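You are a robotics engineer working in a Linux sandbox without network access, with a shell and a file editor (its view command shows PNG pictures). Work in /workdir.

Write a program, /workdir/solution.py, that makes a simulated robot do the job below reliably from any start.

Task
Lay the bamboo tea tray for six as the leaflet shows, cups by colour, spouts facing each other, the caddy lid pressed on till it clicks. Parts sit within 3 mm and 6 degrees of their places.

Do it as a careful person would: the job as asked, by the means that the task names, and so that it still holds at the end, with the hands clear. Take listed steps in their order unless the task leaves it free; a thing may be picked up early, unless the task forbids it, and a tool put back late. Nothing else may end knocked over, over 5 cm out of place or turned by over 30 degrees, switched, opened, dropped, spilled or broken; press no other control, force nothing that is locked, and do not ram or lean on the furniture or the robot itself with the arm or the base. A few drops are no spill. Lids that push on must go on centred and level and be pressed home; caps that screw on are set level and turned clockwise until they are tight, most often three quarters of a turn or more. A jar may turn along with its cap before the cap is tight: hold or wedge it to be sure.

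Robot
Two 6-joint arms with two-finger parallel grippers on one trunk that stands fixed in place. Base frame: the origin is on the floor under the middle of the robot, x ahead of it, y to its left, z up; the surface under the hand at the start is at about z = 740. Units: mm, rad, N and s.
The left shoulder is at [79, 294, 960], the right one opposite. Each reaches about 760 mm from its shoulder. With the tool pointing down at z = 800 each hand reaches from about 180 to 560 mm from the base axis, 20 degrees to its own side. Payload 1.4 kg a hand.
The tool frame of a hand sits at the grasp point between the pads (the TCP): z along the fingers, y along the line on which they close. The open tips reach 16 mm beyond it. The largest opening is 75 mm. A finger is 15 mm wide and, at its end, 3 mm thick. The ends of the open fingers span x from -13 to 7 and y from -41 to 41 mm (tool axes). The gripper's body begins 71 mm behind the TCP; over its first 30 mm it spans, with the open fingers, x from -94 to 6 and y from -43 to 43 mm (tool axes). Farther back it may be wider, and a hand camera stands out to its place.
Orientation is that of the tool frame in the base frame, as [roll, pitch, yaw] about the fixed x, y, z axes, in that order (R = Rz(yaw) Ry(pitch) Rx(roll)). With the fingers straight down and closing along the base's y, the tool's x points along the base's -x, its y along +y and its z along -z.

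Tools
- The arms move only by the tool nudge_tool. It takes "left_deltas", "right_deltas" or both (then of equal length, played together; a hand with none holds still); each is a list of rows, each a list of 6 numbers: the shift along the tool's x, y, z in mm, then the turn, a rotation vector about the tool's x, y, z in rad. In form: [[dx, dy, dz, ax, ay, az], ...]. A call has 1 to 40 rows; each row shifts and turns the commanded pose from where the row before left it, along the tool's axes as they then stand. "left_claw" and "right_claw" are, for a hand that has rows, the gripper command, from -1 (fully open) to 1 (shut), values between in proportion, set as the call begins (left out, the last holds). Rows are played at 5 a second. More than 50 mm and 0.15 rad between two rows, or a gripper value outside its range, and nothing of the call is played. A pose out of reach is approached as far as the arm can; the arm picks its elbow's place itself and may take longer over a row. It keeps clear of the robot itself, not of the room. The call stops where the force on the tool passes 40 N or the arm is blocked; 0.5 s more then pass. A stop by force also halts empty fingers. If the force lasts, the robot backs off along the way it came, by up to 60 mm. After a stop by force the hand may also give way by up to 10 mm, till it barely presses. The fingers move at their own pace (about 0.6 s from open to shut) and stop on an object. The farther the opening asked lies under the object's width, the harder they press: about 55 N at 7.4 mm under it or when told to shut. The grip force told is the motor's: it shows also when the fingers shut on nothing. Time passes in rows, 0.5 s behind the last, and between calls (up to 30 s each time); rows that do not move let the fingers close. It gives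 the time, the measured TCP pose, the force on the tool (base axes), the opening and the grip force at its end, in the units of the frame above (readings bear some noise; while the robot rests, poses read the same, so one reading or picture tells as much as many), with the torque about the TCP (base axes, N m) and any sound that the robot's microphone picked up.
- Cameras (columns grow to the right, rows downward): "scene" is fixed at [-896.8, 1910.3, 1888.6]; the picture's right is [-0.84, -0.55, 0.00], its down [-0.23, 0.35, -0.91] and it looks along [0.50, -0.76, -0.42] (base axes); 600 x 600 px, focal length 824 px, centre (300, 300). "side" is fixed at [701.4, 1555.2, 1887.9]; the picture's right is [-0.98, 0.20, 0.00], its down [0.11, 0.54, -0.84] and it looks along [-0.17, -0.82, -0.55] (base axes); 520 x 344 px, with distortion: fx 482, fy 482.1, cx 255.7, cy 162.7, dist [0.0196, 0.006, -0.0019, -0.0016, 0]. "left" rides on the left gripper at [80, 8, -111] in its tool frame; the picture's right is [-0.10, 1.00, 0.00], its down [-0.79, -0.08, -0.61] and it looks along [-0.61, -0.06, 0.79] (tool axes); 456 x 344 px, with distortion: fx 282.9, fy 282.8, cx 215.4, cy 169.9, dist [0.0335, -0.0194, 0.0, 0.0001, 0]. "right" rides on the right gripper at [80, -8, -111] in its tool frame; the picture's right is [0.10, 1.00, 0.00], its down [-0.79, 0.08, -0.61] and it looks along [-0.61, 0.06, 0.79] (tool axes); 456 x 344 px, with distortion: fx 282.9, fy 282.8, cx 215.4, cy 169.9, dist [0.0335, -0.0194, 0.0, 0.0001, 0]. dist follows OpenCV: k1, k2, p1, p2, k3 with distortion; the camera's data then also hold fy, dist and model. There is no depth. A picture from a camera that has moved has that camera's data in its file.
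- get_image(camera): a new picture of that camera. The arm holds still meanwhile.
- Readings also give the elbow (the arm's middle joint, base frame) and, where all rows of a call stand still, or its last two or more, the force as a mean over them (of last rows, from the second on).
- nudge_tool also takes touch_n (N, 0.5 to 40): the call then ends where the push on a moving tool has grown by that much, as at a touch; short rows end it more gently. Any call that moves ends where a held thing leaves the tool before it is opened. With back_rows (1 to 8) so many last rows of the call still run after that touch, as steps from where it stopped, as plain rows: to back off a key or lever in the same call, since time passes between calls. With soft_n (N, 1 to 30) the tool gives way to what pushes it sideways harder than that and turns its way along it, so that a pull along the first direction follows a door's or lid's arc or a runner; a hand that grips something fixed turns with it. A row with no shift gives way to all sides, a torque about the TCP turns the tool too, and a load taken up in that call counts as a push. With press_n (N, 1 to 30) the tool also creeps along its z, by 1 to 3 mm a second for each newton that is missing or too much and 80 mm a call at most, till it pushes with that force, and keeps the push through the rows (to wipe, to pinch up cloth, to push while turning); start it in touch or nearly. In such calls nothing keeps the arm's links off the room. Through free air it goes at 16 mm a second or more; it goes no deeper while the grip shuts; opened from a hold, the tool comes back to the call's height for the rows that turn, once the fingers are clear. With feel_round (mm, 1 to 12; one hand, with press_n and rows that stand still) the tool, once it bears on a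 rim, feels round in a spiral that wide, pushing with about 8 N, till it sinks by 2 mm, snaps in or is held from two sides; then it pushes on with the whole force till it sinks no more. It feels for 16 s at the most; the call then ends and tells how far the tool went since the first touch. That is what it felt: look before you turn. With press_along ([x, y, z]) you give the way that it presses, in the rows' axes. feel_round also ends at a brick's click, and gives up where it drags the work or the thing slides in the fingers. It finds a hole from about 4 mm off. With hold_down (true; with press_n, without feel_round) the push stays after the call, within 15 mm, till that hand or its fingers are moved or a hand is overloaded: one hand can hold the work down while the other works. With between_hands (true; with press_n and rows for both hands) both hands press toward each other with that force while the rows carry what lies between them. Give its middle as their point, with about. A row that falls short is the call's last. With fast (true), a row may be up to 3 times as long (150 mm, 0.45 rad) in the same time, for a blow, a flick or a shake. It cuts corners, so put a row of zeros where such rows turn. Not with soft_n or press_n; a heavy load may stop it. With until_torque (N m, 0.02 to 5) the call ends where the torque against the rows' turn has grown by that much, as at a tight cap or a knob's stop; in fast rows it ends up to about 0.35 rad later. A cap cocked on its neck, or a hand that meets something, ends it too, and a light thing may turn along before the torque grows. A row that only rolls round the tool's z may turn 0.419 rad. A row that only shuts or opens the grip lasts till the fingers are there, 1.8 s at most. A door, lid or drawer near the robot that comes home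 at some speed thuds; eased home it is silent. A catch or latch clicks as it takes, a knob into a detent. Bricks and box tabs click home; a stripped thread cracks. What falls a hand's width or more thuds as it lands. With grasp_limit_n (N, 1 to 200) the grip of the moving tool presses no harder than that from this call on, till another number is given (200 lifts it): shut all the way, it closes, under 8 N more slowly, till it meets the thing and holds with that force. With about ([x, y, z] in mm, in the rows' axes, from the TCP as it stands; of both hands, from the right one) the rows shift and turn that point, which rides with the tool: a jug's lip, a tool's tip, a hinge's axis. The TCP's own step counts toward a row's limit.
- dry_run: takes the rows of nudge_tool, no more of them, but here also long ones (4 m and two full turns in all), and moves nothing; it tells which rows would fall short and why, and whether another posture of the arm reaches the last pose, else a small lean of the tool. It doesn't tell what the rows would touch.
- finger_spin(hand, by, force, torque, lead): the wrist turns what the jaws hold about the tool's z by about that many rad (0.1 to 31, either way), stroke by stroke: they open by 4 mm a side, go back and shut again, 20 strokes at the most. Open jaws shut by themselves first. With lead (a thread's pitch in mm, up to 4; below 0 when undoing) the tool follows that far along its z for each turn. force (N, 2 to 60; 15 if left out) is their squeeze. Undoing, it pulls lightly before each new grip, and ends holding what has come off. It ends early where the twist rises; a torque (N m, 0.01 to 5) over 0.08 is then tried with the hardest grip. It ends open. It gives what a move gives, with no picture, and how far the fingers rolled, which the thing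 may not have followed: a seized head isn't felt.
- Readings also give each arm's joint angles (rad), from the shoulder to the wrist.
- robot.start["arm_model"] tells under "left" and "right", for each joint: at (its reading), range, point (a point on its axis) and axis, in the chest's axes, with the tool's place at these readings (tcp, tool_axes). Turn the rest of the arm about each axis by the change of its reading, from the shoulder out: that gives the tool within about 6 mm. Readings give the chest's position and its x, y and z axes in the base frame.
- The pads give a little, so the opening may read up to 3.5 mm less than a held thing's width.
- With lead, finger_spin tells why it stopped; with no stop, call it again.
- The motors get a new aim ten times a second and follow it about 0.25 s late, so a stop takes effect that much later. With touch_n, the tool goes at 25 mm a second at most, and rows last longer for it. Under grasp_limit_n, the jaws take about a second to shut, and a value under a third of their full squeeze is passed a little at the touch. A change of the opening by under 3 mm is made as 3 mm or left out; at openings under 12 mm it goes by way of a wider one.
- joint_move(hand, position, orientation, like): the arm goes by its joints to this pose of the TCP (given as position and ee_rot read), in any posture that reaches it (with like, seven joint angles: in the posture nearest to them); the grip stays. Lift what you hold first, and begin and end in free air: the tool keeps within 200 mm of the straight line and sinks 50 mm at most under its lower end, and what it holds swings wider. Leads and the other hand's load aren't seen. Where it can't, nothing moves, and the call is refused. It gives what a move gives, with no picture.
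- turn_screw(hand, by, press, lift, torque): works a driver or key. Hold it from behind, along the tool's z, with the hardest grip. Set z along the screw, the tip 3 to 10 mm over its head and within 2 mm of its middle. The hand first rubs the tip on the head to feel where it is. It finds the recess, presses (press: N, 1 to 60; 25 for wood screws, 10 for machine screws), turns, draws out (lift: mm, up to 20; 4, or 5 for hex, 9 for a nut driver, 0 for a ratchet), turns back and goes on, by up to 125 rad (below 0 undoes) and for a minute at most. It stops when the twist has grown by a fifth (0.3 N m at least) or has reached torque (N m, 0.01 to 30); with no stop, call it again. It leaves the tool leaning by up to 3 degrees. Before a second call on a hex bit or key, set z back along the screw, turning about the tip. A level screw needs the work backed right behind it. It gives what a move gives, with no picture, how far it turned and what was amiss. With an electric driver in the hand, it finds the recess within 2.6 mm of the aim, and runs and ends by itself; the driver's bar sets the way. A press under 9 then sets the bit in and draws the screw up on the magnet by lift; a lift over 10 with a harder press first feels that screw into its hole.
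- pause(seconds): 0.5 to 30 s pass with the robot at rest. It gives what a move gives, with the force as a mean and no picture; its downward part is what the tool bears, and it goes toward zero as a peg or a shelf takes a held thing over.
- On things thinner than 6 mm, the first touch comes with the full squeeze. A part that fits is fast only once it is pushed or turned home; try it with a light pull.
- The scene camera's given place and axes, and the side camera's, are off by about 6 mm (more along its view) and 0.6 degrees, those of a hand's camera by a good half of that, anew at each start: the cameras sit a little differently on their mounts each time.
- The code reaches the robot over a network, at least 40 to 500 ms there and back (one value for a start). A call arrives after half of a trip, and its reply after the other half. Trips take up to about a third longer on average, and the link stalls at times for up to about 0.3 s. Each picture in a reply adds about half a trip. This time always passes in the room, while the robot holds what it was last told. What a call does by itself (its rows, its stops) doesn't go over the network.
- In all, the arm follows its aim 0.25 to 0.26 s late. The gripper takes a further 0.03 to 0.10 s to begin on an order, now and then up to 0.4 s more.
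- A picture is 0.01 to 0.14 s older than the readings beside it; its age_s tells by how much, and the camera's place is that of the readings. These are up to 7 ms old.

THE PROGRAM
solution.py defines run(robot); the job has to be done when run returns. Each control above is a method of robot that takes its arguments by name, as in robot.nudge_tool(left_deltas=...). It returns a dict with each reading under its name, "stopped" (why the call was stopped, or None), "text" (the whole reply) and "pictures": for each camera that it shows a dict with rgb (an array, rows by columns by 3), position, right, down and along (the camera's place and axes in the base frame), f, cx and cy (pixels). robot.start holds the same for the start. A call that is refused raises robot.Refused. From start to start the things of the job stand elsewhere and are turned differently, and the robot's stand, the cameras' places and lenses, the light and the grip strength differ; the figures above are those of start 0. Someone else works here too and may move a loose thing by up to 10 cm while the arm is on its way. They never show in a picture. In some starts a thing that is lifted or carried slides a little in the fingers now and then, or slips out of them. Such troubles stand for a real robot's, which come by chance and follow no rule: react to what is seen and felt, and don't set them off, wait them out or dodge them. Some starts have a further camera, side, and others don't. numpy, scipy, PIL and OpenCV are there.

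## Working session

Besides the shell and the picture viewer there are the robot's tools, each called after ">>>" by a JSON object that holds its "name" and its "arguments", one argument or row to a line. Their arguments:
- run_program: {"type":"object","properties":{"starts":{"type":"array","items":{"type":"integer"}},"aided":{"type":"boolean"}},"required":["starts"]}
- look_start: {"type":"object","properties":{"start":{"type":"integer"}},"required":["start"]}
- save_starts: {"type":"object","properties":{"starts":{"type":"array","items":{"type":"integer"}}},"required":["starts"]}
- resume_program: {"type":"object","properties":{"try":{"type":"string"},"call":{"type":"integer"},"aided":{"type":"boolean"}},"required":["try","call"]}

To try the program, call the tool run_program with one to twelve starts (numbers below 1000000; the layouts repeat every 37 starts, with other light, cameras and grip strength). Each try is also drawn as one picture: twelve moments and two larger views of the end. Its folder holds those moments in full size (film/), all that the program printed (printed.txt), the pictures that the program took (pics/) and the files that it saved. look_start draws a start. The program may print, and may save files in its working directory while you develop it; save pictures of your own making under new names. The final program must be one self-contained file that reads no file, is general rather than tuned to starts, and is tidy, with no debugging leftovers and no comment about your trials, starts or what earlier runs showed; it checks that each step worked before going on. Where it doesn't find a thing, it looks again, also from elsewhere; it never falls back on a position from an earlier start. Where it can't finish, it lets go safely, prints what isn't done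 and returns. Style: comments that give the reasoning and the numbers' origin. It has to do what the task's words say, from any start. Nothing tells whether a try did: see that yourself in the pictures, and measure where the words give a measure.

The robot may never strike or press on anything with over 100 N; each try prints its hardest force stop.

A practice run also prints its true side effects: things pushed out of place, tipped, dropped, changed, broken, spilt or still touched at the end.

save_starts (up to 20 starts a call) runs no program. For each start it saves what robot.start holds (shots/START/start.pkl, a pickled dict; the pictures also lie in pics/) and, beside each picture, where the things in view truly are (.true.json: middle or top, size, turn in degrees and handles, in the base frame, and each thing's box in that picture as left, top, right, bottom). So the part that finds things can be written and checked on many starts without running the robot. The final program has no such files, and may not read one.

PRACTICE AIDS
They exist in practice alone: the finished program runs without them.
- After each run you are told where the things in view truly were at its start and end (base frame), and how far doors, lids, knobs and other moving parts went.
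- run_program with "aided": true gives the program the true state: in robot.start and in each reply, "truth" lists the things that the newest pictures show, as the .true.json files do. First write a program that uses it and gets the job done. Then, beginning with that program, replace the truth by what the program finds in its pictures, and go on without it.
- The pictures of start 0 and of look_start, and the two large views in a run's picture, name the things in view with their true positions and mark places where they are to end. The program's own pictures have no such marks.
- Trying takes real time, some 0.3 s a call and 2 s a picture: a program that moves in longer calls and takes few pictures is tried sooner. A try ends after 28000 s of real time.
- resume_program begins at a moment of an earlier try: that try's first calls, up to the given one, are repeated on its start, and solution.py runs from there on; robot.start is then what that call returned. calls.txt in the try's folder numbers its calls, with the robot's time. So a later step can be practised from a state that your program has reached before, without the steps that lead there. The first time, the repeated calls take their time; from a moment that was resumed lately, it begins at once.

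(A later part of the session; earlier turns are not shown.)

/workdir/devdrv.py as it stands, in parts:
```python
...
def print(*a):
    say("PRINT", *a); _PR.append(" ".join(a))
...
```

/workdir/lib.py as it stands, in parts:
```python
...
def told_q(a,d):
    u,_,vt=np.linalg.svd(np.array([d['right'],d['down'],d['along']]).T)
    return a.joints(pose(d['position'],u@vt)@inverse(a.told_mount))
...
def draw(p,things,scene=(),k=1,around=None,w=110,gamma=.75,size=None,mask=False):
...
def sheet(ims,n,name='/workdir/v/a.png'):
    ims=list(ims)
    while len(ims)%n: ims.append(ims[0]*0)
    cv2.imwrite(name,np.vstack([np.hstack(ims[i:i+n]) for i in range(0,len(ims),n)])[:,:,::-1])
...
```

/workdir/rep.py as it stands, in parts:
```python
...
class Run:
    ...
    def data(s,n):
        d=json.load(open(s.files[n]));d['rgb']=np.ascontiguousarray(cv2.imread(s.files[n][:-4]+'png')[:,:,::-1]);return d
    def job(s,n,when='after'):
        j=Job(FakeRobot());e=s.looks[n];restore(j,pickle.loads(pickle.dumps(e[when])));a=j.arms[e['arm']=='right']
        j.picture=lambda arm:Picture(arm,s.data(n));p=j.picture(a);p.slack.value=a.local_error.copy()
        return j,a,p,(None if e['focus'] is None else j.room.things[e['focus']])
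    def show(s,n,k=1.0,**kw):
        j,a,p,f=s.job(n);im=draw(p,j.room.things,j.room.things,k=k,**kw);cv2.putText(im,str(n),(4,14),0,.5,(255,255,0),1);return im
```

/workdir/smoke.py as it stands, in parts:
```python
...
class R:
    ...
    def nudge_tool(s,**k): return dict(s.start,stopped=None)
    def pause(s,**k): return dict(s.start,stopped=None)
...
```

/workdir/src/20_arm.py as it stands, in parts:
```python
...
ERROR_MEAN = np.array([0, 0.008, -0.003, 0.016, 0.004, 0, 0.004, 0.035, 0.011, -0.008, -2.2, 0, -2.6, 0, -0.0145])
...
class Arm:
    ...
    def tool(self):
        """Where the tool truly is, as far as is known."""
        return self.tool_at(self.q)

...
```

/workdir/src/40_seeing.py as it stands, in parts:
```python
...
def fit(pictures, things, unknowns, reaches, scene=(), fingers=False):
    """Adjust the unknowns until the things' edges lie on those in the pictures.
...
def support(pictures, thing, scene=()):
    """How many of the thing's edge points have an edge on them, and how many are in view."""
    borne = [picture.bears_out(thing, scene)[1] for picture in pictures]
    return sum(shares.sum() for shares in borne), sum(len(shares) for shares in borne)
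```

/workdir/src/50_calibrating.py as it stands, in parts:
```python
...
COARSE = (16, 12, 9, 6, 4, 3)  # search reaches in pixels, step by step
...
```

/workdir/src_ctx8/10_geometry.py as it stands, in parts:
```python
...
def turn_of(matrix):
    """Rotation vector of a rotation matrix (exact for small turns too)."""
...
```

```bash
cd /workdir; cat src/50_calibrating.py src/55_finding.py; cat devdrv.py; cat rep.py sm.sh seg.sh p1.py
```

```text
# ---------------------------------------------------------------------------
# Calibrating: the fingers tell how a camera sits, the tray what the joints read wrong.
# ---------------------------------------------------------------------------

COARSE = (16, 12, 9, 6, 4, 3)  # search reaches in pixels, step by step
FINE = (4, 3, 2, 2)
TRAY_SPREAD = (60, 60, 0.1, 0.0005, 0.0005, 0.2)


def merit(found, total):
    """Evidence for a fit: edges that are there count for it, missing ones against it."""
    return found - 0.35 * total


def calibrate_mount(arm, pictures):
    """Fit the camera's place to the fingers' outline, from several first guesses."""
    error, trials = arm.mount_error, []
    for guess in np.vstack([np.zeros(6), 5 * np.eye(6)[:3], -5 * np.eye(6)[:3]]):
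        error.value = guess
        fit(pictures[::3], [], [error], COARSE, fingers=True)
        trials.append((sum(support([picture], picture.fingers)[0] for picture in pictures[::3]), error.value))
    error.value = max(trials, key=lambda trial: trial[0])[1]
    fit(pictures, [], [error], FINE, fingers=True)
    for picture in pictures:
        picture.mask()


def tray_guesses(picture, count=2):
    """Rough poses of the tray: rectangles of thin dark lines in the picture as seen from above."""
    pitch, size = 5.0, 93
    xs, ys = np.arange(-50, 950, pitch, np.float32), np.arange(-560, 560, pitch, np.float32)
    light = np.log(picture.smooth.mean(2) + 15)
    light[picture.free == 0] = 0
    lines = np.minimum(cv2.morphologyEx(light, cv2.MORPH_BLACKHAT, np.ones((15, 15))), 0.5)
    pixels, visible, distance = picture.from_above(xs, ys, TABLE + Tray.RIM)
    lines = picture.colours(pixels, cv2.GaussianBlur(lines, (0, 0), 1.5))
    lines = cv2.GaussianBlur(lines * (visible & (distance < 650)), (0, 0), 1.2)
    corners = np.array([(1, 1, 0), (1, -1, 0), (-1, -1, 0), (-1, 1, 0)]) * [*Tray.HALF - 3, 0] / pitch
    peaks = []
    for yaw in np.arange(0, math.pi, math.pi / 48):
        for scale in (0.9, 1.0, 1.1):  # an uncalibrated arm misjudges its height by a tenth
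            template = np.zeros((size, size), np.float32)
            for grown, value in ((0.86, -0.5), (1.14, -0.5), (1.0, 1.0)):
                outline = (corners * scale * grown @ rot([0, 0, yaw]).T)[:, 1::-1] + size // 2
                cv2.polylines(template, [outline.round().astype(np.int32)], True, value)
            _, score, _, (column, row) = cv2.minMaxLoc(cv2.matchTemplate(lines, template, cv2.TM_CCORR))
            peaks.append((score, upright([xs[row + size // 2], ys[column + size // 2], TABLE], yaw)))
    guesses = []
    for _, guess in sorted(peaks, key=lambda peak: -peak[0]):
        if len(guesses) < count and all(flat_distance(guess, other) > 25
                                        or abs(wrap(4 * (yaw_of(guess) - yaw_of(other)))) > 0.5 for other in guesses):
            guesses.append(guess)
    # Only the recesses tell which side is which.
    return [guess @ upright([0, 0, 0], quarter * math.pi / 2) for guess in guesses for quarter in range(4)]


def calibrate_joints(arm, pictures):
    """Find the tray with this arm alone and fit its joints' errors; returns the tray as it sees it."""
    tray, error, trials = Thing("tray", Tray()), arm.joint_error, []
    for picture in pictures:
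        error.value = np.zeros(len(ERROR_MEAN))
        for guess in tray_guesses(picture):
            error.value = np.zeros(len(ERROR_MEAN))
            tray.put(guess, TRAY_SPREAD)
            fit([picture], [tray], [tray.error, error], (24, 20) + COARSE)
            trials.append((merit(*support([picture], tray)), picture, tray.pose(), error.value))
    outcomes = []
    for _, first, guess, error.value in sorted(trials, key=lambda trial: -trial[0])[:3]:
        tray.put(guess, TRAY_SPREAD)
        used = [first]
        for picture in sorted(pictures, key=lambda picture: np.abs(picture.q - first.q).sum())[1:]:
            if join(picture, tray):
                used.append(picture)
                fit(used, [tray], [tray.error, error] + [one.slack for one in used], FINE)
        outcomes.append((merit(*support(used, tray)), tray.pose(), error.value.copy(),
                         [picture.slack.value for picture in pictures], len(used)))
        for picture in pictures:
            picture.slack.value = np.zeros(9)
    score, found, error.value, slacks, count = max(outcomes, key=lambda outcome: outcome[0])
    for picture, slack in zip(pictures, slacks):
        picture.slack.value = slack
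    return found if count >= 2 and score > 60 else None


def join(picture, tray):
    """Pull one more picture onto the tray, from several first guesses; True if it fits."""
    if len(picture.outline(tray)[0]) < 60:
        return False
    slack, narrow, trials = picture.slack, picture.slack.spread, []
    slack.spread = 5 * narrow
    for guess in np.vstack([np.zeros(9), 0.04 * np.eye(9)[[0, 2, 3, 5]], -0.04 * np.eye(9)[[0, 2, 3, 5]]]):
        slack.value = guess
        fit([picture], [tray], [slack], (24,) + COARSE)
        found, total = support([picture], tray)
        trials.append((merit(found, total), slack.value))
        if found > 0.55 * total > 30:
            break
    score, best = max(trials, key=lambda trial: trial[0])
    slack.spread, slack.value = narrow, best if score > 5 else np.zeros(9)
    return score > 5


def calibrate_colour(arm, pictures, tray):
    """Take the table's colour round the tray as this camera's reference."""
    xs, ys = np.arange(260, 620, 6, np.float32), np.arange(-400, 400, 6, np.float32) + np.float32(tray.pose()[1, 3])
    grid = np.stack(np.meshgrid(xs, ys, [TABLE], indexing="ij"), -1)[:, :, 0]
    beside = (np.abs(apply(inverse(tray.pose()), grid)[..., :2]) > Tray.HALF + 20).any(2)
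    samples = []
    for picture in pictures:
        pixels, visible, distance = picture.from_above(xs, ys, TABLE)
        samples.append(picture.colours(pixels)[visible & beside & (distance < 550)])
    arm.table_colour = np.log(np.median(np.vstack(samples), axis=0) + 12)


# ---------------------------------------------------------------------------
# Finding parts: blobs of their colour are tried against their outline.
# ---------------------------------------------------------------------------

# Spreads of poses: of the tray and of a part as last seen, of a part known only to stand on a level
# surface, of one in the fingers or seen lying, of one just let go, and of one that may have fallen.
TRAY_SEEN = (1.5, 1.5, 0.1, 0.0005, 0.0005, 0.005)
SEEN = (1.5, 1.5, 0.3, 0.003, 0.003, 0.03)
ON_TABLE = (10, 10, 0.3, 0.003, 0.003, 0.2)
IN_HAND = LYING = (2, 2, 2, 0.03, 0.03, 0.05)
LET_GO = (3, 3, 3, 0.06, 0.06, 0.1)
ANY_WAY = (8, 8, 8, 0.2, 0.2, 0.2)
# The share of its outline that a picture bears out is above 0.5 for a thing that is there and below 0.3 if not.
SURE, PRESENT, ABSENT = 0.7, 0.42, 0.33


def borne_out(pictures, thing, scene):
    found, total = support(pictures, thing, scene)
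    return found / max(total, 15)


def refit(pictures, thing, scene, spread, guesses, reaches=COARSE[1:], slacks=()):
    """Fit a thing by itself from several first guesses, and keep the result if the pictures bear it out.

    The guesses are moves in its own frame, the likeliest first; a later one has to fit clearly better."""
    rest, error, best = thing.rest, thing.error, (-np.inf, 0, None, [])
    for guess in guesses:
        thing.put(rest @ small(error.value) @ guess, spread)
        for slack in slacks:
            slack.value = slack.mean.copy()
        fit(pictures, [thing], [thing.error, *slacks], reaches, scene)
        found, total = support(pictures, thing, scene)
        if merit(found, total) > best[0] + 0.04 * total:
            best = (merit(found, total), found / max(total, 15), thing.rest @ small(thing.error.value),
                    [slack.value for slack in slacks])
        if best[1] > SURE:
            break
    thing.rest, thing.error = (best[2], Unknown(error.spread)) if best[1] > PRESENT else (rest, error)
    for slack, value in zip(slacks, best[3]):
        slack.value = value if best[1] > PRESENT else slack.mean.copy()
    return best[1] > PRESENT


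def refit_held(picture, part, scene):
    """A held part may have slid down in the fingers, or swung about their pads."""
    across, pads = inverse(part.rest)[:3, 1], (KINDS[part.name].tips + 5) * UP
    slides = [pose(rise * UP) for rise in (0, -3, 3, -6, 6, -10, -15)]
    swings = [about(pads, sign * turn * across) for turn in (0.12, 0.25, 0.4, 0.55) for sign in (1, -1)]
    return refit([picture], part, scene, IN_HAND, slides + swings, COARSE[2:])


def tint_map(pictures, colour, xs, ys, height):
    """Over a level grid: the weighted sum of the pictures' likeness to a colour, and the sum of weights."""
    tinted, weight = 0.0, 0.0
    for picture in pictures:
        pixels, visible, distance = picture.from_above(xs, ys, height)
        share = visible * (300 / np.maximum(distance, 200)) ** 3
        tinted, weight = tinted + share * picture.tint(colour, pixels), weight + share
    return tinted, weight


def blobs(pictures, colour, discs, area, floor):
    """Places in the area (x from, x to, y from, y to) over which these discs (height, radius) show the colour.

    They come with a score up to 1, the best first."""
    pitch, score = 3.0, 0.0
    xs, ys = np.arange(*area[:2], pitch, np.float32), np.arange(*area[2:], pitch, np.float32)
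    for height, radius in discs:
        tinted, weight = tint_map(pictures, colour, xs, ys, floor + height)
        out = np.hypot(*np.mgrid[-15:16, -15:16]) * pitch / radius
        for region, sign in ((out < 0.9, 1), ((out > 1.15) & (out < 1.5), -1)):
            region = region / region.sum()
            score += sign * cv2.filter2D(tinted, -1, region) / (cv2.filter2D(weight, -1, region) + 0.03)
    score /= len(discs)
    peaks = np.argwhere((score == cv2.dilate(score, np.ones((9, 9)))) & (score > 0.15))
    peaks = sorted(peaks, key=lambda peak: -score[tuple(peak)])
    return [(score[row, column], upright([xs[row], ys[column], floor])) for row, column in peaks]


def tinted_share(pictures, thing, points_in, scene):
    """The mean likeness to the thing's colour over its visible points, as chosen by `points_in(picture)`."""
    tinted, count = 0.0, 0
    for picture in pictures:
        tool = picture.tool()
        seen = apply(inverse(picture.camera()) @ thing.pose(tool), points_in(picture))
        seen = seen[picture.shows(picture.project(seen)) & (seen[:, 2] > 30)]
        seen = seen[picture.unhidden(seen, [other for other in scene if other is not thing], tool)]
        if len(seen):
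            tinted += picture.tint(KINDS[thing.name].colour, picture.project(seen)).sum()
            count += len(seen)
    return tinted / max(count, 1)


def turn_to_fit(pictures, thing, scene, spread=ON_TABLE):
    """Turn a pot or pitcher about its axis until handle and spout lie on its colour and edges."""
    start, trials = thing.rest @ small(thing.error.value), []
    beads = thing.shape.beads[:, [0, 0, 1]] * [1, 0, 1]
    for yaw in np.arange(0, 2 * math.pi, 0.1):
        thing.put(start @ upright(ORIGIN, yaw), spread)
        trials.append((tinted_share(pictures, thing, lambda _: beads, scene), yaw))
    peaks = [trial for i, trial in enumerate(trials) if trial[0] >= max(trials[i - 1], trials[(i + 1) % len(trials)])[0]]
    fits = []
    for _, yaw in sorted(peaks, reverse=True)[:3]:
        thing.put(start @ upright(ORIGIN, yaw), spread)
        fit(pictures, [thing], [thing.error], FINE, scene)
        fits.append((merit(*support(pictures, thing, scene)), thing.rest @ small(thing.error.value)))
    thing.put(max(fits, key=lambda one: one[0])[1], spread)


def coloured_middle(kind):
    return UP * np.mean(kind.discs, axis=0)[0]


def colour_share(pictures, thing, scene, scale=0.7):
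    """How much of the area just inside the thing's outline has its colour, or just outside with a scale over 1."""
    middle = coloured_middle(KINDS[thing.name])
    return tinted_share(pictures, thing, lambda picture: middle + scale * (picture.outline(thing)[0] - middle), scene)


def best_views(pictures, thing, scene, count=4):
    """The nearest pictures that show the thing."""
    place = thing.pose()[:3, 3]
    pictures = sorted(pictures, key=lambda picture: np.linalg.norm(picture.camera()[:3, 3] - place))
    return list(itertools.islice((picture for picture in pictures if len(picture.outline(thing, scene)[0]) >= 12), count))


def try_out(pictures, name, guess, scene):
    """Fit a part of this kind near the guess; returns it and the pictures that show it best."""
    thing = Thing(name, KINDS[name].shape, guess, ON_TABLE)
    pictures = best_views(pictures, thing, scene)
    if thing.shape.tubes:
        # Handle and spout pull a blob aside, and would mislead the fit while their direction is unknown.
        body, fits = Thing(name, thing.shape.plain()), []
        for shift in np.vstack([np.zeros(3), 8 * circle(4)]):
            body.put(shifted(guess, shift), ON_TABLE)
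            fit(pictures, [body], [body.error], COARSE[2:], scene)
            fits.append((merit(*support(pictures, body, scene)), body.pose()))
        score, thing.rest = max(fits, key=lambda one: one[0])
        if score > 0:
            turn_to_fit(pictures, thing, scene)
    else:
        fit(pictures, [thing], [thing.error], COARSE[2:], scene)
    thing.put(thing.pose(), ON_TABLE)
    return thing, pictures


def overlap(a, b):
    return flat_distance(a.pose(), b.pose()) < 0.8 * (a.shape.radius + b.shape.radius)


def find_parts(pictures, wanted, room):
    """Parts of the wanted kinds (name: how many) that stand on the table and are not yet known.

    Guesses are taken in the order of their merit, and each edge in a picture counts for one thing only."""
    scene, standing = room.things, room.standing()
    trials, parts = [], []
    for name, count in wanted.items():
        guesses = [guess for _, guess in blobs(pictures, KINDS[name].colour, KINDS[name].discs, room.area(), TABLE)
                   if room.bears(guess) and all(flat_distance(guess, thing.pose()) > 25 for thing in standing)]
        # Other kinds of the same colour take up some of the best places.
        rivals = sum(kind.count for other, kind in KINDS.items() if other != name and kind.colour == KINDS[name].colour)
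        trials += [try_out(pictures, name, guess, scene) for guess in guesses[:count + rivals + 2]]
    unclaimed = {picture: np.ones(picture.free.shape, np.float32) for picture in pictures}

    def claim(thing):
        for picture in pictures:
            pixels, shares = picture.bears_out(thing, scene + parts)
            for column, row in pixels[shares > 0.3].round().astype(int).tolist():
                cv2.circle(unclaimed[picture], (column, row), 3, 0, -1)

    def worth(thing, views):
        found = total = 0
        for picture in views:
            pixels, shares = picture.bears_out(thing, scene + parts)
            if len(shares):
                found += shares @ picture.colours(pixels[None], unclaimed[picture]).ravel().clip(0, 1)
                total += len(shares)
        return merit(found * min(1.0, colour_share(views, thing, scene + parts) / 0.4), total)

    for thing in standing:
        claim(thing)
    queue = [(worth(*trial), trial) for trial in trials]
    while queue:
        queue.sort(key=lambda entry: entry[0])
        _, (thing, views) = queue.pop()
        if (sum(part.name == thing.name for part in parts) == wanted[thing.name]
                or any(overlap(thing, other) for other in standing + parts)):
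            continue
        score = worth(thing, views)
        if queue and 4 < score < queue[-1][0]:
            queue.append((score, (thing, views)))
        elif score > 4:
            parts.append(thing)
            claim(thing)
    return parts


def sightings(pictures, name, room, area):
    """Points at any height where the pictures show this kind's colour and no known thing accounts for it.

    They come with a score up to 1, the best first."""
    kind, found = KINDS[name], []
    discs = [(0, np.mean(kind.discs, axis=0)[1])]
    for height in (8, 20, 32, 45, 60, 75):
        for score, place in blobs(pictures, kind.colour, discs, area, TABLE + height):
            for thing in room.standing():
                columns = thing.shape.columns(thing.pose())
                if (np.hypot(*(columns[:, :2] - place[:2, 3]).T) < columns[:, 3] + discs[0][1] / 2).any():
                    # A part may have come to rest on another, but seldom does.
                    score *= 0 if (KINDS[thing.name].colour if thing.name in KINDS else "walnut") == kind.colour else 0.6
            if score > 0.15 and room.inland(place[:3, 3]) > -5:
                found.append((score, place[:3, 3]))
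    best = []
    for score, point in sorted(found, key=lambda one: -one[0]):
        if all(np.linalg.norm((point - other)[:2]) > 30 for _, other in best):
            best.append((score, point))
    return best


def resting_poses(kind, point, room):
    """Poses in which a part may have come to rest with its coloured middle at this point, or straight under it."""
    floor = room.floor_under(point)
    poses = [pose(point, rot([0, 0, 2 * math.pi * step / steps]) @ rot([0, lean, 0])) @ pose(-coloured_middle(kind))
             for lean, steps in ((0, 1), (1.5, 12), (0.3, 6), (0.9, 10), (math.pi, 1), (2.3, 8)) for step in range(steps)]
    on_floor = [shifted(there, (floor - kind.shape.plain().lowest(there)) * UP) for there in poses]
    return on_floor + poses if room.top_under(point, kind.shape.radius) > floor else on_floor


def locate(pictures, thing, room):
    """Fit a part to pictures from several sides: where it was thought to be, or else in any pose near that.

    Returns the evidence for it: the share of its outline that is borne out, and more if its colour ends there."""
    kind, scene, slacks, there = KINDS[thing.name], room.things, [picture.slack for picture in pictures], thing.pose()
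    for slack in slacks:  # where few known things are in view, the pictures are a little at odds
        slack.mean, slack.spread = slack.value.copy(), np.array([1e-4] * 6 + [1.2, 1.2, 0.8])
    refit(pictures, thing, scene, LET_GO, [pose()], COARSE[2:], slacks)
    if borne_out(pictures, thing, scene) < 0.6:
        # Handle and spout would mislead the fit while their direction is unknown.
        body = Thing(thing.name, kind.shape.plain(), thing.pose())
        guesses = [thing.pose()] + [shifted(there, -drop * UP) for drop in (5, 10, 20, 40)
                                    if kind.shape.lowest(there) - drop > room.floor_under(there[:3, 3]) - 10]
        x, y, _ = apply(there, coloured_middle(kind))
        for _, point in sightings(pictures, thing.name, room, (x - 130, x + 130, y - 130, y + 130))[:2]:
            guesses += resting_poses(kind, point, room)
        back = inverse(body.pose())
        if not refit(pictures, body, scene, ANY_WAY, [back @ guess for guess in guesses], COARSE, slacks):
            return 0.0
        # A fit that is nearly right may still have caught a wrong edge here and there.
        middle = coloured_middle(kind)
        refit(pictures, body, scene, LET_GO, [pose()] + [pose(rise * UP) for rise in (5, -5)]
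              + [about(middle, 0.25 * way) for way in circle(4)], COARSE[2:], slacks)
        thing.move(body.pose(), LET_GO)
        if kind.shape.tubes:
            turn_to_fit(pictures, thing, scene, LET_GO)
    contrast = colour_share(pictures, thing, scene) - colour_share(pictures, thing, scene, 1.3)
    return borne_out(pictures, thing, scene) + 0.5 * max(contrast, 0) if room.holds_up(thing) else 0.0




# ---- development driver (not part of the final program) ----
import pickle, traceback, time as _time
np.set_printoptions(precision=1, suppress=True, linewidth=200)
_LOG = []; _T = {"t": 0.0, "n": 0, "cap": 2100}; _OUT = []; _PR = []
class _Cap(BaseException): pass
def say(*a):
    _OUT.append("%6.1f #%d " % (_T["t"], _T["n"]) + " ".join(str(x) for x in a))
def _flush():
    open("dev.txt", "w").write("\n".join(_OUT) + "\n"); pickle.dump(_LOG, open("log.pkl", "wb"))
_print = print
def print(*a):
    say("PRINT", *a); _PR.append(" ".join(a))
class _Rob:
    def __init__(s, r): s._r = r; s.start = r.start; s.Refused = r.Refused
    def __getattr__(s, k):
        def f(**kw):
            if _T["t"] > _T["cap"]: raise _Cap()
            r = getattr(s._r, k)(**kw); _T["n"] += 1; _T["t"] = r.get("time_s", _T["t"])
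            extra = [l for l in r["text"].split("\n") if ":" not in l or l.startswith(("sound", "heard"))]
            if r["stopped"] or (extra and k != "get_image"): say("  REPLY", r["stopped"], extra)
            return r
        return f
def snap(j):
    T = j.room.things if j.room else []
    ix = lambda t: T.index(t) if t in T else None
    return dict(n=_T["n"], t=_T["t"],
        arms=[dict(q=a.q, goal=a.goal, command=a.command, trail=a.trail, width=a.width, local=a.local_error.copy(), mount=a.mount_error.value.copy(), joint=a.joint_error.value.copy(), colour=a.table_colour, holds=ix(a.holds)) for a in j.arms],
        things=[(t.name, t.rest, t.error.value.copy(), t.error.spread, t.hand and t.hand.name, bool(t.tray), t.false_alarms, t.doubted) for t in T],
        room={k: v for k, v in vars(j.room).items() if k not in ("tray", "things")} if j.room else None,
        clicked=j.clicked, seats=[ix(s.part) for s in j.seats])
def restore(j, s):
    arms = {a.name: a for a in j.arms}; T = []
    for name, rest, val, spread, hand, tray, fa, *d in s["things"]:
        t = Thing(name, Tray() if name == "tray" else HOLDER if name == "holder" else KINDS[name].shape, rest, spread, arms.get(hand), T[0] if tray else None)
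        t.error.value = val.copy(); t.false_alarms = fa; t.doubted = bool(d and d[0]); T.append(t)
    j.room = Room(T[0]); j.room.things = T; vars(j.room).update(s["room"]); j.seats = leaflet_seats(T[0])
    for a, d in zip(j.arms, s["arms"]):
        a.q, a.width, a.local_error, a.table_colour = d["q"], d["width"], np.r_[d["local"], 0, 0, 0][:9], d["colour"]
        a.goal, a.command, a.trail = d["goal"], d["command"], d.get("trail", d["goal"])
        a.mount_error.value, a.joint_error.value = d["mount"], d["joint"]; a.holds = None if d["holds"] is None else T[d["holds"]]
    for seat, i in zip(j.seats, s["seats"]): seat.part = None if i is None else T[i]
    j.clicked = s.get("clicked", False)
def _wrap(cls, name, before=None, after=None):
    old = getattr(cls, name)
    def f(self, *a, **k):
        c = before(self, *a, **k) if before else None
        r = old(self, *a, **k)
        if after: after(self, r, c, *a, **k)
        return r
    setattr(cls, name, f)
def _lb(j, arm, focus=None, **k):
    e = dict(kind="look", arm=arm.name, focus=j.room.things.index(focus) if focus else None, before=snap(j)); _LOG.append(e)
    return e, arm.tool(), focus and focus.pose(), arm.holds and inverse(arm.tool()) @ arm.holds.pose()
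def _la(j, pic, c, arm, focus=None, **k):
    e, tool, f0, h0 = c; e["after"] = snap(j); S = j.room.things; pic.number = _T["n"]
    txt = "  look tool%s" % (arm.tool() - tool)[:3, 3]
    if focus: txt += " focus%s sup %d/%d" % ((focus.pose() - f0)[:3, 3], *support([pic], focus, S))
    if arm.holds:
        h = inverse(arm.tool()) @ arm.holds.pose()
        txt += " held%s%s sup %d/%d" % ((h - h0)[:3, 3], np.degrees(turn_of(h[:3, :3] @ h0[:3, :3].T)), *support([pic], arm.holds, S))
        if _T.get("seat"):
            o = arm.holds.pose(); g = _T["seat"].pose(); d = (o - g)[:3, 3] @ rot([0, 0, arm.q[0]])
            txt += " | over seat(rad,tan,z)%s lean %.1f" % (d - _T["seat"].depth * UP, np.degrees(lean_of(o)))
    say(txt, "tray %d/%d" % support([pic], S[0], S), [t.name for t in S if t.doubted] or "")
_wrap(Watcher, "look", _lb, _la)
def _pa(j, m, c, p, seat=None):
    _T["seat"] = seat if m.spot is None else None
    say("PLAN", p.name, p.pose()[:3, 3], "held" if p.hand else "", m.arm and m.arm.name, "cost %.1f" % m.cost, "" if m.grasp is None else "tilt %.2f" % tilt_of(m.grasp), "" if m.spot is None else "via %s lean %.2f" % (m.spot[:3, 3], m.lean), "RIGHTING" if m.heading is None else "")
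_wrap(Job, "plan", None, _pa)
def _fb(j, seat):
    _LOG.append(dict(kind="fill", seat=j.seats.index(seat), before=snap(j))); _flush()
_wrap(Job, "serve", _fb)
_wrap(Arm, "grip", None, lambda a, r, c, w, **k: say("  grip", round(w), "->", a.width, "force", a.force))
def _ca(a, r, c, goals, **k):
    e = (apply(a.tool(), a.foot()) - apply(a.aim(), a.foot())) @ rot([0, 0, a.q[0]])
    say("  move", len(goals), "err", e, "turn %.0f" % (1000 * np.linalg.norm(turn_of(a.tool()[:3, :3] @ a.aim()[:3, :3].T))))
_wrap(Arm, "follow", None, _ca)
def _sa(j, r, c, part, move, seat):
    o = inverse(seat.pose()) @ part.pose()
    say("SITS", part.name, not part.doubted, o[:3, 3], "nominal %.1f" % flat_distance(part.pose(), seat.nominal()), "lean %.1f" % np.degrees(lean_of(o)), "yaw %.1f" % np.degrees(yaw_of(o)) if part.shape.tubes else "", "hops", _T.get("hops"), "dips", _T.get("dips"))
_wrap(Handler, "insert", lambda j, *a: _T.update(dips=0, hops=0), _sa)
_wrap(Handler, "line_up", lambda j, arm, seat, h, aim: (_T.update(dips=_T.get("dips", 0) + 1), say("  line up", aim, "q", 100 * arm.q)))
_wrap(Arm, "hop", lambda a, *r: _T.update(hops=_T.get("hops", 0) + 1))
_wrap(Handler, "lower", None, lambda j, r, c, *a: say("  lower %.1f" % r))
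_wrap(Arm, "push", None, lambda a, r, c, p, f: say("  push", f, a.force))
_wrap(Handler, "press", None, lambda j, r, c, *a: say("PRESS", r))
_wrap(Watcher, "survey", None, lambda j, r, c: say("SURVEY", r, j.room and (j.missing(), j.room.tray.pose()[:2, 3], round(np.degrees(yaw_of(j.room.tray.pose()))))))
def _eb(j, p):
    _LOG.append(dict(kind="examine", name=p.name, pose=p.pose(), before=snap(j))); return p.pose()
_wrap(Watcher, "examine", _eb, lambda j, r, c, p: say("EXAMINED", p.name, r, c[:3, 3], "->", p.pose()[:3, 3], "lean %.0f" % np.degrees(lean_of(p.pose()))))
_wrap(Watcher, "relocate_tray", lambda j: j.room.tray.pose(), lambda j, r, c: say("TRAY", (j.room.tray.pose() - c)[:3, 3], "%.1f" % np.degrees(yaw_of(inverse(c) @ j.room.tray.pose()))))
_wrap(Watcher, "search", lambda j, *w: say("SEARCH", *w), lambda j, r, c, *w: say("SEARCHED", r, j.missing()))
def run(robot):
    j = Job(_Rob(robot))
    try:
        DEV(j)
    except (Exception, _Cap):
        say(traceback.format_exc()); _print(traceback.format_exc()[-400:])
    _LOG.append(dict(kind="end", before=snap(j)))
    _flush(); _print("t=%.0f" % _T["t"], "troubles", len(_PR) - 1, _PR[-1:] )
def DEV(j): j.do()
# development: rebuild a job's state at a logged look
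from lib import *
_src=open('/workdir/devdrv.py').read();exec(_src[_src.index('def snap(j)'):_src.index('def _wrap(')]);_T={'n':0,'t':0}
class Run:
    def __init__(s,name):
        s.dir=glob.glob(f'/workdir/runs/{name}')[0];s.L=pickle.load(open(s.dir+'/log.pkl','rb'))
        s.looks={e['after']['n']:e for e in s.L if e['kind']=='look' and 'after' in e}
        calls=[int(l.split()[0]) for l in open(s.dir+'/calls.txt') if 'get_image' in l]
        fs=sorted((f for f in glob.glob(s.dir+'/pics/*.json') if '/000_' not in f and 'true' not in f),key=lambda f:int(os.path.basename(f).split('_')[0]))
        s.files=dict(zip(calls,fs))
    def data(s,n):
        d=json.load(open(s.files[n]));d['rgb']=np.ascontiguousarray(cv2.imread(s.files[n][:-4]+'png')[:,:,::-1]);return d
    def job(s,n,when='after'):
        j=Job(FakeRobot());e=s.looks[n];restore(j,pickle.loads(pickle.dumps(e[when])));a=j.arms[e['arm']=='right']
        j.picture=lambda arm:Picture(arm,s.data(n));p=j.picture(a);p.slack.value=a.local_error.copy()
        return j,a,p,(None if e['focus'] is None else j.room.things[e['focus']])
    def show(s,n,k=1.0,**kw):
        j,a,p,f=s.job(n);im=draw(p,j.room.things,j.room.things,k=k,**kw);cv2.putText(im,str(n),(4,14),0,.5,(255,255,0),1);return im
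#!/bin/bash
# sm.sh run: the main lines of a try's log
grep -E "PLAN|SITS|PRINT|EXAMINED|PRESS|SEARCH|TRAY|SURVEY|REPLY" runs/$1/dev.txt | sed -E 's/ +/ /g; s/\[ /[/g; s/PRINT Trying again, as/!/' | cut -c1-${2:-150}
#!/bin/bash
# seg.sh run from to: log lines between two call numbers
awk -v a=$2 -v b=$3 '{n=substr($2,2)+0} $2 ~ /^#/ && n>=a && n<=b' runs/$1/dev.txt | sed -E 's/^ *[0-9.]+ //; s/ +/ /g; s/\[ /[/g; s/over seat\(rad,tan,z\)/seat/' | cut -c1-${4:-150}
import re
def sub(f,a,b,n=1):
    s=open('src/'+f).read();assert s.count(a)>=1,(f,a);assert n==0 or s.count(a)==n,(f,a,s.count(a));open('src/'+f,'w').write(s.replace(a,b))
```

```bash
cd /workdir; ./seg.sh 020_start11 38 70; ls runs/020_start11/pics | grep -v true | grep png | tr '\n' ' '; grep -n "" runs/020_start11/calls.txt | sed -n 38,70p | cut -c1-110; cat lib.py
```

```text
#39 move 6 err [0.1 0.2 -0.4] turn 1
#41 move 3 err [-0.9 0. 0.3] turn 5
#41 SURVEY True ({}, array([467.5, -10.9]), -90)
#41 PLAN teapot [686.5 344.3 739.9] left cost 4.8 tilt 0.60 via [493.8 34.9 761.9] lean 0.00 
#42 move 14 err [-3. -0.7 -6.2] turn 16
#43 look tool[-0.3 -0.7 -0.5] focus[0.2 0.2 0. ] sup 133/181 tray 0/0 
#44 move 9 err [-4.5 0.2 -13.9] turn 22
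#45 move 10 err [-0.9 -0.8 -6.1] turn 27
#46 move 4 err [-0.7 -0.8 -1.1] turn 27
#47 move 3 err [-0.5 -1. -1.2] turn 27
#48 move 4 err [-2.2 -0.8 -0.9] turn 34
#49 move 2 err [0.1 -0.8 1.5] turn 24
#50 move 2 err [0.9 -1. 3.9] turn 20
#51 move 2 err [-0.6 -1. -0.1] turn 26
#51 lower -3.9
#52 grip 0 -> 59.0 force [-0.8 -0.4 -0.2]
#53 move 7 err [7. -0.9 35.5] turn 24
#54 move 13 err [-3.1 -2.3 -12.9] turn 25
#55 look tool[-1.1 0.5 -0.1] held[-0.5 0.4 0.6][-0.9 0.8 -0.2] sup 115/171 tray 48/269 ['tray', 'teapot lid']
#55 PRINT Trying again, as the tray is not where it was.
#56 move 16 err [-1.5 0.7 -4.4] turn 11
#57 move 10 err [-2.4 3. 0.9] turn 10
#57 Traceback (most recent call last):
000_left.png 000_right.png 000_scene.png 000_side.png 001_left.png 002_right.png 005_left.png 008_left.png 010_left.png 013_left.png 015_left.png 017_left.png 020_left.png 022_left.png 024_left.png 029_right.png 031_right.png 033_right.png 036_right.png 038_right.png 040_right.png 043_right.png 045_right.png 047_right.png 052_left.png 067_left.png 38:38 58.8 s get_image
39:39 60.6 s nudge_tool
40:40 60.7 s get_image
41:41 61.9 s nudge_tool
42:42 95.3 s nudge_tool
43:43 95.4 s get_image
44:44 98.0 s nudge_tool
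45:45 100.8 s nudge_tool
46:46 102.2 s nudge_tool
47:47 103.3 s nudge_tool
48:48 104.7 s nudge_tool
49:49 105.7 s nudge_tool
50:50 106.7 s nudge_tool
51:51 107.7 s nudge_tool
52:52 109.0 s nudge_tool
53:53 111.0 s nudge_tool
54:54 114.5 s nudge_tool
55:55 114.6 s get_image
56:56 119.6 s nudge_tool
57:57 122.3 s nudge_tool
# development: load src/*.py into one namespace, plus drawing helpers
import glob,pickle,json,time,os,sys
for _f in sorted(glob.glob('/workdir/src/*.py')): exec(compile(open(_f).read(),_f,'exec'))
np.set_printoptions(precision=2,suppress=True,linewidth=190)
class FakeRobot:
    def __init__(s): s.start=pickle.load(open('/workdir/shots/0/start.pkl','rb'))
def mkarms():
    r=FakeRobot();return {h:Arm(r,h) for h in('left','right')}
def told_q(a,d):
    u,_,vt=np.linalg.svd(np.array([d['right'],d['down'],d['along']]).T)
    return a.joints(pose(d['position'],u@vt)@inverse(a.told_mount))
def load_survey(path):
    L=pickle.load(open(path,'rb'));arms=mkarms();P=[]
    for l in L:
        a=arms[l['h']];a.width=l['w']
        if 'q' in l: a.q=l['q']-np.eye(6)[0]*(BACKLASH*np.sign(l['lead'][0]) if '/008' in path else 0)
        else: a.q=told_q(a,l['pic'])
        p=Picture(a,l['pic']);p.log=l;P.append(p)
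    return arms,P
def truth(s):
    seen={}
    for f in glob.glob(f'/workdir/shots/{s%37}/pics/*.true.json'):
        for t in json.load(open(f))['things']: seen[(t['name'],tuple(t['centre']))]=t
    return list(seen.values())
def draw(p,things,scene=(),k=1,around=None,w=110,gamma=.75,size=None,mask=False):
    rgb=p.rgb
    if mask: rgb=np.where(p.free[...,None]>0,rgb,rgb//2+np.array([0,0,60],'u1'))
    if around is not None:
        tool=p.tool();c=apply(inverse(p.camera())@around.pose(tool),around.shape.middle);x,y=p.project(c)
        w=w or 2.15*around.shape.ball*283/c[2]
        k=(size/w) if size else k
        M=np.array([[-k,0,k*(x+w/2)],[0,-k,k*(y+w/2)]]);sh=(size or int(w*k),)*2
    else:
        H,W=rgb.shape[:2];M=np.array([[-k,0,k*(W-1)],[0,-k,k*(H-1)]],float);sh=(int(W*k),int(H*k))
    im=cv2.warpAffine((255*(rgb/255.)**gamma).astype('u1'),M,sh,flags=cv2.INTER_CUBIC)
    for t in things:
        _,px,_=p.outline(t,scene)
        for u in px@M[:,:2].T+M[:,2]:
            if np.all(abs(u)<3000): cv2.circle(im,tuple(np.round(u*8).astype(int).tolist()),7,(0,255,255),-1,cv2.LINE_AA,3)
    return im
def sheet(ims,n,name='/workdir/v/a.png'):
    ims=list(ims)
    while len(ims)%n: ims.append(ims[0]*0)
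    cv2.imwrite(name,np.vstack([np.hstack(ims[i:i+n]) for i in range(0,len(ims),n)])[:,:,::-1])
SV=[1,2,5,6,11,12,13,16,17,20,21,23]
def ray(p,uv):
    xy=(np.array(uv,float)-p.centre)/p.focal;x=xy.copy();k=p.distortion
    for _ in range(4): r2=(x**2).sum(-1,keepdims=True);x=xy/(1+k[0]*r2+k[1]*r2*r2)
    C=p.camera();d=C[:3,:3]@np.r_[x,1];return C[:3,3],d/np.linalg.norm(d)
def tri(obs):
    A=0;b=0
    for p,uv in obs:
        o,d=ray(p,uv);M=np.eye(3)-np.outer(d,d);A=A+M;b=b+M@o
    return np.linalg.solve(A,b)
def sideview(p,T,half=40,top=80,k=4,axis=None,prof=None):
    C=p.camera();d=T[:3,3]-C[:3,3];up=T[:3,2]
    e=np.cross(d,up) if axis is None else axis;e/=np.linalg.norm(e)
    rs=np.arange(-half,half,1/k);zs=np.arange(top,-10,-1/k)
    X=T[:3,3]+rs[None,:,None]*e+zs[:,None,None]*up
    im=p.colours(p.project(apply(inverse(C),X)),p.rgb);im=(255*(im/255.)**.7).astype('u1')
    for r in range(-half//10*10,half,10):
        for z in range(0,top,10): cv2.circle(im,(int((r+half)*k),int((top-z)*k)),2 if r==0 or z==0 else 1,(0,255,255),-1)
    if prof is not None:
        for sg in(1,-1): cv2.polylines(im,[np.int32(np.c_[(sg*prof[:,0]+half)*k,(top-prof[:,1])*k]*8)],False,(255,255,0),1,cv2.LINE_AA,3)
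    return im
def plot(series,w=420,h=260,title='',lines=True):
    """series: list of (x,y,colour)"""
    im=np.full((h,w,3),255,'u1');X=np.concatenate([s[0] for s in series]);Y=np.concatenate([s[1] for s in series])
    x0,x1,y0,y1=X.min(),X.max(),Y.min(),Y.max();f=lambda x,y:np.c_[(np.asarray(x)-x0)/(x1-x0+1e-9)*(w-50)+40,h-20-(np.asarray(y)-y0)/(y1-y0+1e-9)*(h-40)].astype(np.int32)
    if y0<0<y1: cv2.polylines(im,[f([x0,x1],[0,0])],False,(190,190,190))
    for x,y,c in series:
        if lines: cv2.polylines(im,[f(x,y)],False,c,1,cv2.LINE_AA)
        for u in f(x,y): cv2.circle(im,tuple(u.tolist()),2,c,-1)
    for t,u in(('%.3g'%y1,(0,24)),('%.3g'%y0,(0,h-20)),('%.3g'%x0,(35,h-4)),('%.3g'%x1,(w-45,h-4)),(title,(70,12))): cv2.putText(im,t,u,0,.42,(0,0,0),1,cv2.LINE_AA)
    return im
```

```bash
cd /workdir; rm -f v/a.png; cat > g1.py <<'E'
from rep import *
r=Run('020_start11');print(r.files[43],r.files[55])
j,a,p,f=r.job(55,'before');d=r.data(55)
print(a.q,told_q(a,d),d['age_s'])
sheet([r.show(43,1.3),r.show(55,1.3)],2)
E
python3 g1.py
```

```text
/workdir/runs/020_start11/pics/052_left.json /workdir/runs/020_start11/pics/067_left.json
[-0.65  0.73  1.44  0.55  0.41 -0.82] [-0.65  0.73  1.43  0.55  0.41 -0.82] 0.034
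```

View /workdir/v/a.png

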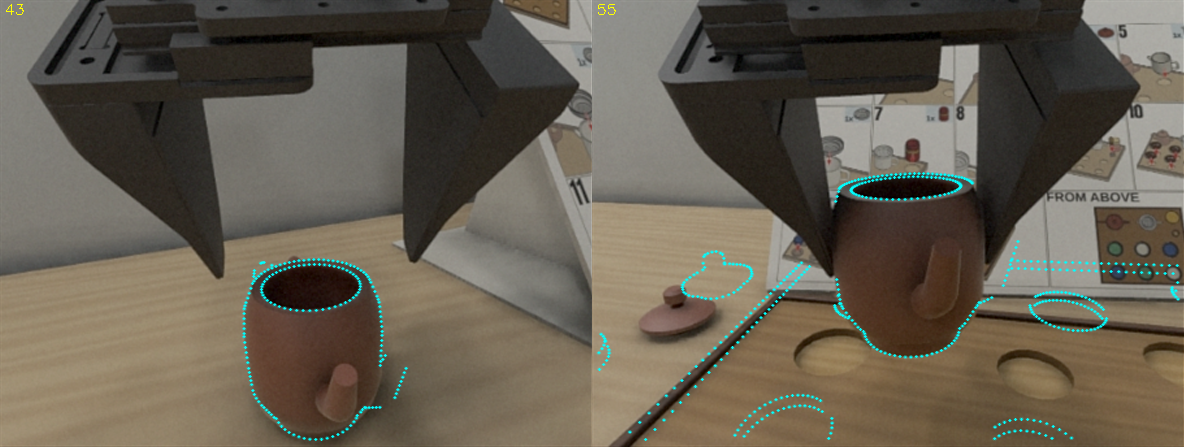

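```bash
cd /workdir; rm -f v/a.png; cat > g1.py <<'E'
from rep import *
r=Run('020_start11')
j,a,p,f=r.job(55,'before');S=j.room.things
np.set_printoptions(precision=3)
print(a.joint_error.value+ERROR_MEAN, a.local_error)
best=[]
for g in np.vstack([np.zeros(9)]+[s*np.eye(9)[[1,2,3,4,5]] for s in(.05,-.05,.1,-.1)]):
    p.slack.value=g.copy();p.slack.spread=np.array([.02,.02,.02,.08,.08,.08,3,3,3.])
    th=[t for t in S if not t.hand]
    fit([p],th,[p.slack],(30,24,20)+COARSE,S)
    best.append((support([p],S[0],S),p.slack.value.copy()))
best.sort(key=lambda b:-b[0][0])
for b in best[:4]:print(b)
p.slack.value=best[0][1]
print(p.tool()[:3,3]-a.tool()[:3,3],np.degrees(turn_of(p.tool()[:3,:3]@a.tool()[:3,:3].T)), a.tool()[:3,3])
sheet([draw(p,S,S,k=1.5)],1)
E
python3 g1.py; cat runs/020_start11/printed.txt | tail -5; ls runs/020_start11 runs/020_start11/film
```

```text
[ 0.     0.017 -0.001  0.059  0.02  -0.007  0.004  0.042  0.011 -0.008 -2.13  -0.287 -4.121  0.002 -0.024] [0. 0. 0. 0. 0. 0. 0. 0. 0.]
((np.float64(240.16103974352723), 295), array([-0.002, -0.013, -0.036, -0.023,  0.001,  0.004,  3.056, -2.821,  1.858]))
((np.float64(239.85696037227757), 295), array([-0.002, -0.013, -0.035, -0.023,  0.001,  0.004,  3.001, -2.778,  1.846]))
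((np.float64(238.91317290102853), 294), array([-0.002, -0.013, -0.035, -0.024,  0.001,  0.005,  3.008, -2.766,  1.825]))
((np.float64(85.44717130106358), 272), array([ 0.003,  0.004, -0.01 , -0.08 ,  0.024,  0.048,  1.36 , -0.674, -0.111]))
[ 16.694 -14.4    20.494] [-2.32  -3.247 -0.345] [484.898  33.388 831.3  ]
    c = before(self, *a, **k) if before else None
        ~~~~~~^^^^^^^^^^^^^^^
TypeError: _lb() got an unexpected keyword argument 'judging'

t=122 troubles 0 ['Trying again, as the tray is not where it was.']
runs/020_start11:
calls.txt
dev.txt
film
film.png
log.pkl
pics
printed.txt
solution.py

runs/020_start11/film:
00_0s.png
01_6s.png
02_21s.png
03_26s.png
04_39s.png
05_48s.png
06_61s.png
07_95s.png
08_101s.png
09_107s.png
10_122s.png
11_122s.png
```

View /workdir/v/a.png

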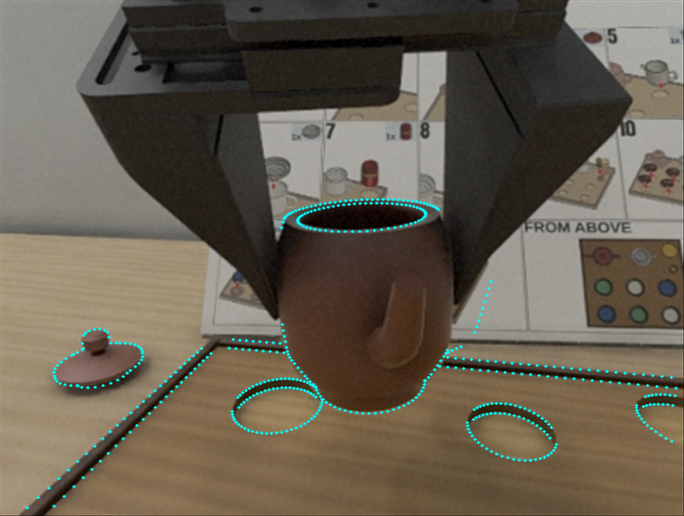

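```bash
cd /workdir; cat > solution.py <<'E'
import pickle
def run(robot):
    L=[]
    print(robot.start["text"][:900])
    for i in range(3):
        r=robot.get_image(camera="left");L.append(r["pictures"]["left"]);print(r["time_s"],r["left_position"],r["left_wrist_force"],r["left_wrist_torque"])
        r=robot.pause(seconds=0.5);print(r["time_s"],r["left_position"],r["left_wrist_force"],r["left_wrist_torque"])
    robot.get_image(camera="scene")
    pickle.dump(L,open("L.pkl","wb"))
E
```

```text
(no output)
```

>>> {"name": "resume_program", "arguments": {
  "try": "020_start11",
  "call": 54
}}

```text
start 11: the program crashed; ended at 115 s after 1 calls; force stops 0; side effects: tea pot is still touched; picture: runs/021_start11/film.png
truly, at the start (base frame, mm): bamboo tea tray middle [468.0, -11.0, 759.0], turned -90.0 degrees; cup stand middle [297.0, 206.0, 748.0], turned 164.0 degrees; green tea cup middle [407.0, -297.0, 758.0], turned 91.0 degrees; cup stand middle [311.0, -214.0, 748.0], turned -90.0 degrees; white tea cup middle [359.0, 392.0, 758.0], turned -55.0 degrees; cup stand middle [394.0, 197.0, 748.0], turned -159.0 degrees; blue tea cup middle [509.0, -398.0, 758.0], turned 153.0 degrees; cup stand middle [408.0, -210.0, 748.0], turned 2.0 degrees; blue tea cup middle [480.0, 343.0, 758.0], turned -93.0 degrees; cup stand middle [484.0, 239.0, 748.0], turned -94.0 degrees; green tea cup middle [328.0, -288.0, 758.0], turned -91.0 degrees; cup stand middle [498.0, -213.0, 748.0], turned -99.0 degrees; white tea cup middle [276.0, 320.0, 758.0], turned 16.0 degrees; clay teapot middle [690.0, 344.0, 771.0], turned 173.0 degrees; tea infuser middle [368.0, 296.0, 762.0], turned -97.0 degrees; teapot lid middle [592.0, 212.0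, 755.0], turned 35.0 degrees
truly, at the end (base frame, mm): bamboo tea tray middle [468.0, -11.0, 759.0], turned -90.0 degrees; cup stand middle [297.0, 206.0, 748.0], turned 164.0 degrees; green tea cup middle [407.0, -297.0, 758.0], turned 91.0 degrees; cup stand middle [311.0, -214.0, 748.0], turned -90.0 degrees; white tea cup middle [359.0, 392.0, 758.0], turned -55.0 degrees; cup stand middle [394.0, 197.0, 748.0], turned -159.0 degrees; blue tea cup middle [509.0, -398.0, 758.0], turned 153.0 degrees; cup stand middle [408.0, -210.0, 748.0], turned 2.0 degrees; blue tea cup middle [480.0, 343.0, 758.0], turned -93.0 degrees; cup stand middle [484.0, 239.0, 748.0], turned -94.0 degrees; green tea cup middle [328.0, -288.0, 758.0], turned -91.0 degrees; cup stand middle [498.0, -213.0, 748.0], turned -99.0 degrees; white tea cup middle [276.0, 320.0, 758.0], turned 16.0 degrees; clay teapot middle [510.0, 23.0, 836.0], turned -158.0 degrees; tea infuser middle [368.0, 296.0, 762.0], turned -97.0 degrees; teapot lid middle [592.0, 212.0, 755.0], turned 35.0 degrees
time_s: 114.5
left_position: [483.3, 22.8, 838.5]
left_ee_rot: [-3.07, 0.579, -2.857]
left_wrist_force: [3.1, -2.0, -1.7]
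left_wrist_torque: [-0.02, 0.04, -0.04]
left_width: 59.0
left_finger_force: 30.5
left_joint angles: [0.651, 0.73, 0.0, 1.438, 0.546, 1.979, 0.826]
left_elbow: [216.0, 181.0, 1157.1]
right_position: [269.2, -371.8, 959.8]
right_ee_rot: [-3.138, 0.099, 3.141]
right_wrist_force: [-0.1, 0.5, -0.3]
right_wrist_torque: [0.0, 0.02, -0.03]
right_width: 75.0
right_finger_force: 0.0
right_joint angles: [-0.291, -0.12, 0.0, 2.005, 1.161, 1.546, -0.291]
right_elbow: [48.8, -297.0, 1222.1]
left joints allow a turn about the tool's z of: [2.967, -1.222]
chest position: [-0.0, 0.0, 960.1]
chest axes: [[1.0, 0.0, 0.0], [0.0, 1.0, 0.0], [0.0, 0.0, 1.0]]
Traceback (most recent call last):
  File "solution.py", line 6, in run
    r=robot.get_image(camera="left");L.append(r["pictures"]["left"]);print(r["time_s"],r["left_position"],r["left_wrist_force"],r["left_wrist_torque"])
                                                                           ~^^^^^^^^^^
KeyError: 'time_s'
```

```bash
cd /workdir; cat > solution.py <<'E'
import pickle
def run(robot):
    L=[]
    def shot():
        r=robot.get_image(camera="left");L.append(r["pictures"]["left"])
    def tell(r): print(r["time_s"],r["left_position"],r["left_wrist_force"],r["left_wrist_torque"])
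    for i in range(3):
        shot();tell(robot.pause(seconds=0.5))
    for rows in ([[0,0,-6,0,0,0]]*3,[[0,0,6,0,0,0]]*3,[[0,0,-6,0,0,0]]*6,[[0,0,6,0,0,0]]*6):
        tell(robot.nudge_tool(left_deltas=rows));shot()
    pickle.dump(L,open("L.pkl","wb"))
E
```

```text
(no output)
```

>>> {"name": "resume_program", "arguments": {
  "try": "020_start11",
  "call": 54
}}

```text
start 11: the program ran to its end; ended at 124 s after 14 calls; force stops 0; side effects: tea pot is still touched; picture: runs/022_start11/film.png
truly, at the start (base frame, mm): bamboo tea tray middle [468.0, -11.0, 759.0], turned -90.0 degrees; cup stand middle [297.0, 206.0, 748.0], turned 164.0 degrees; green tea cup middle [407.0, -297.0, 758.0], turned 91.0 degrees; cup stand middle [311.0, -214.0, 748.0], turned -90.0 degrees; white tea cup middle [359.0, 392.0, 758.0], turned -55.0 degrees; cup stand middle [394.0, 197.0, 748.0], turned -159.0 degrees; blue tea cup middle [509.0, -398.0, 758.0], turned 153.0 degrees; cup stand middle [408.0, -210.0, 748.0], turned 2.0 degrees; blue tea cup middle [480.0, 343.0, 758.0], turned -93.0 degrees; cup stand middle [484.0, 239.0, 748.0], turned -94.0 degrees; green tea cup middle [328.0, -288.0, 758.0], turned -91.0 degrees; cup stand middle [498.0, -213.0, 748.0], turned -99.0 degrees; white tea cup middle [276.0, 320.0, 758.0], turned 16.0 degrees; clay teapot middle [690.0, 344.0, 771.0], turned 173.0 degrees; tea infuser middle [368.0, 296.0, 762.0], turned -97.0 degrees; teapot lid middle [592.0, 212.0, 755.0], turned 35.0 degrees
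truly, at the end (base frame, mm): bamboo tea tray middle [468.0, -11.0, 759.0], turned -90.0 degrees; cup stand middle [297.0, 206.0, 748.0], turned 164.0 degrees; green tea cup middle [407.0, -297.0, 758.0], turned 91.0 degrees; cup stand middle [311.0, -214.0, 748.0], turned -90.0 degrees; white tea cup middle [359.0, 392.0, 758.0], turned -55.0 degrees; cup stand middle [394.0, 197.0, 748.0], turned -159.0 degrees; blue tea cup middle [509.0, -398.0, 758.0], turned 153.0 degrees; cup stand middle [408.0, -210.0, 748.0], turned 2.0 degrees; blue tea cup middle [480.0, 343.0, 758.0], turned -93.0 degrees; cup stand middle [484.0, 239.0, 748.0], turned -94.0 degrees; green tea cup middle [328.0, -288.0, 758.0], turned -91.0 degrees; cup stand middle [498.0, -213.0, 748.0], turned -99.0 degrees; white tea cup middle [276.0, 320.0, 758.0], turned 16.0 degrees; clay teapot middle [491.0, 38.0, 823.0], turned -158.0 degrees; tea infuser middle [368.0, 296.0, 762.0], turned -97.0 degrees; teapot lid middle [592.0, 212.0, 755.0], turned 35.0 degrees
115.7 [481.4, 24.2, 836.3] [2.1, -1.9, -0.9] [0.01, 0.03, 0.0]
116.8 [481.4, 24.2, 836.3] [2.3, -2.4, -1.6] [-0.02, 0.05, -0.05]
118.0 [481.3, 24.2, 836.3] [2.0, -2.4, -1.3] [0.0, 0.04, -0.03]
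119.2 [474.3, 21.9, 849.2] [2.8, -2.1, -2.0] [-0.08, -0.01, -0.03]
120.4 [479.4, 23.7, 845.7] [-1.9, 1.2, -0.1] [-0.01, -0.01, 0.0]
122.3 [465.0, 20.2, 864.8] [2.7, -2.0, -1.2] [-0.04, 0.01, -0.05]
124.2 [480.4, 26.7, 844.1] [-1.4, -0.1, 0.1] [0.0, 0.01, 0.02]
```

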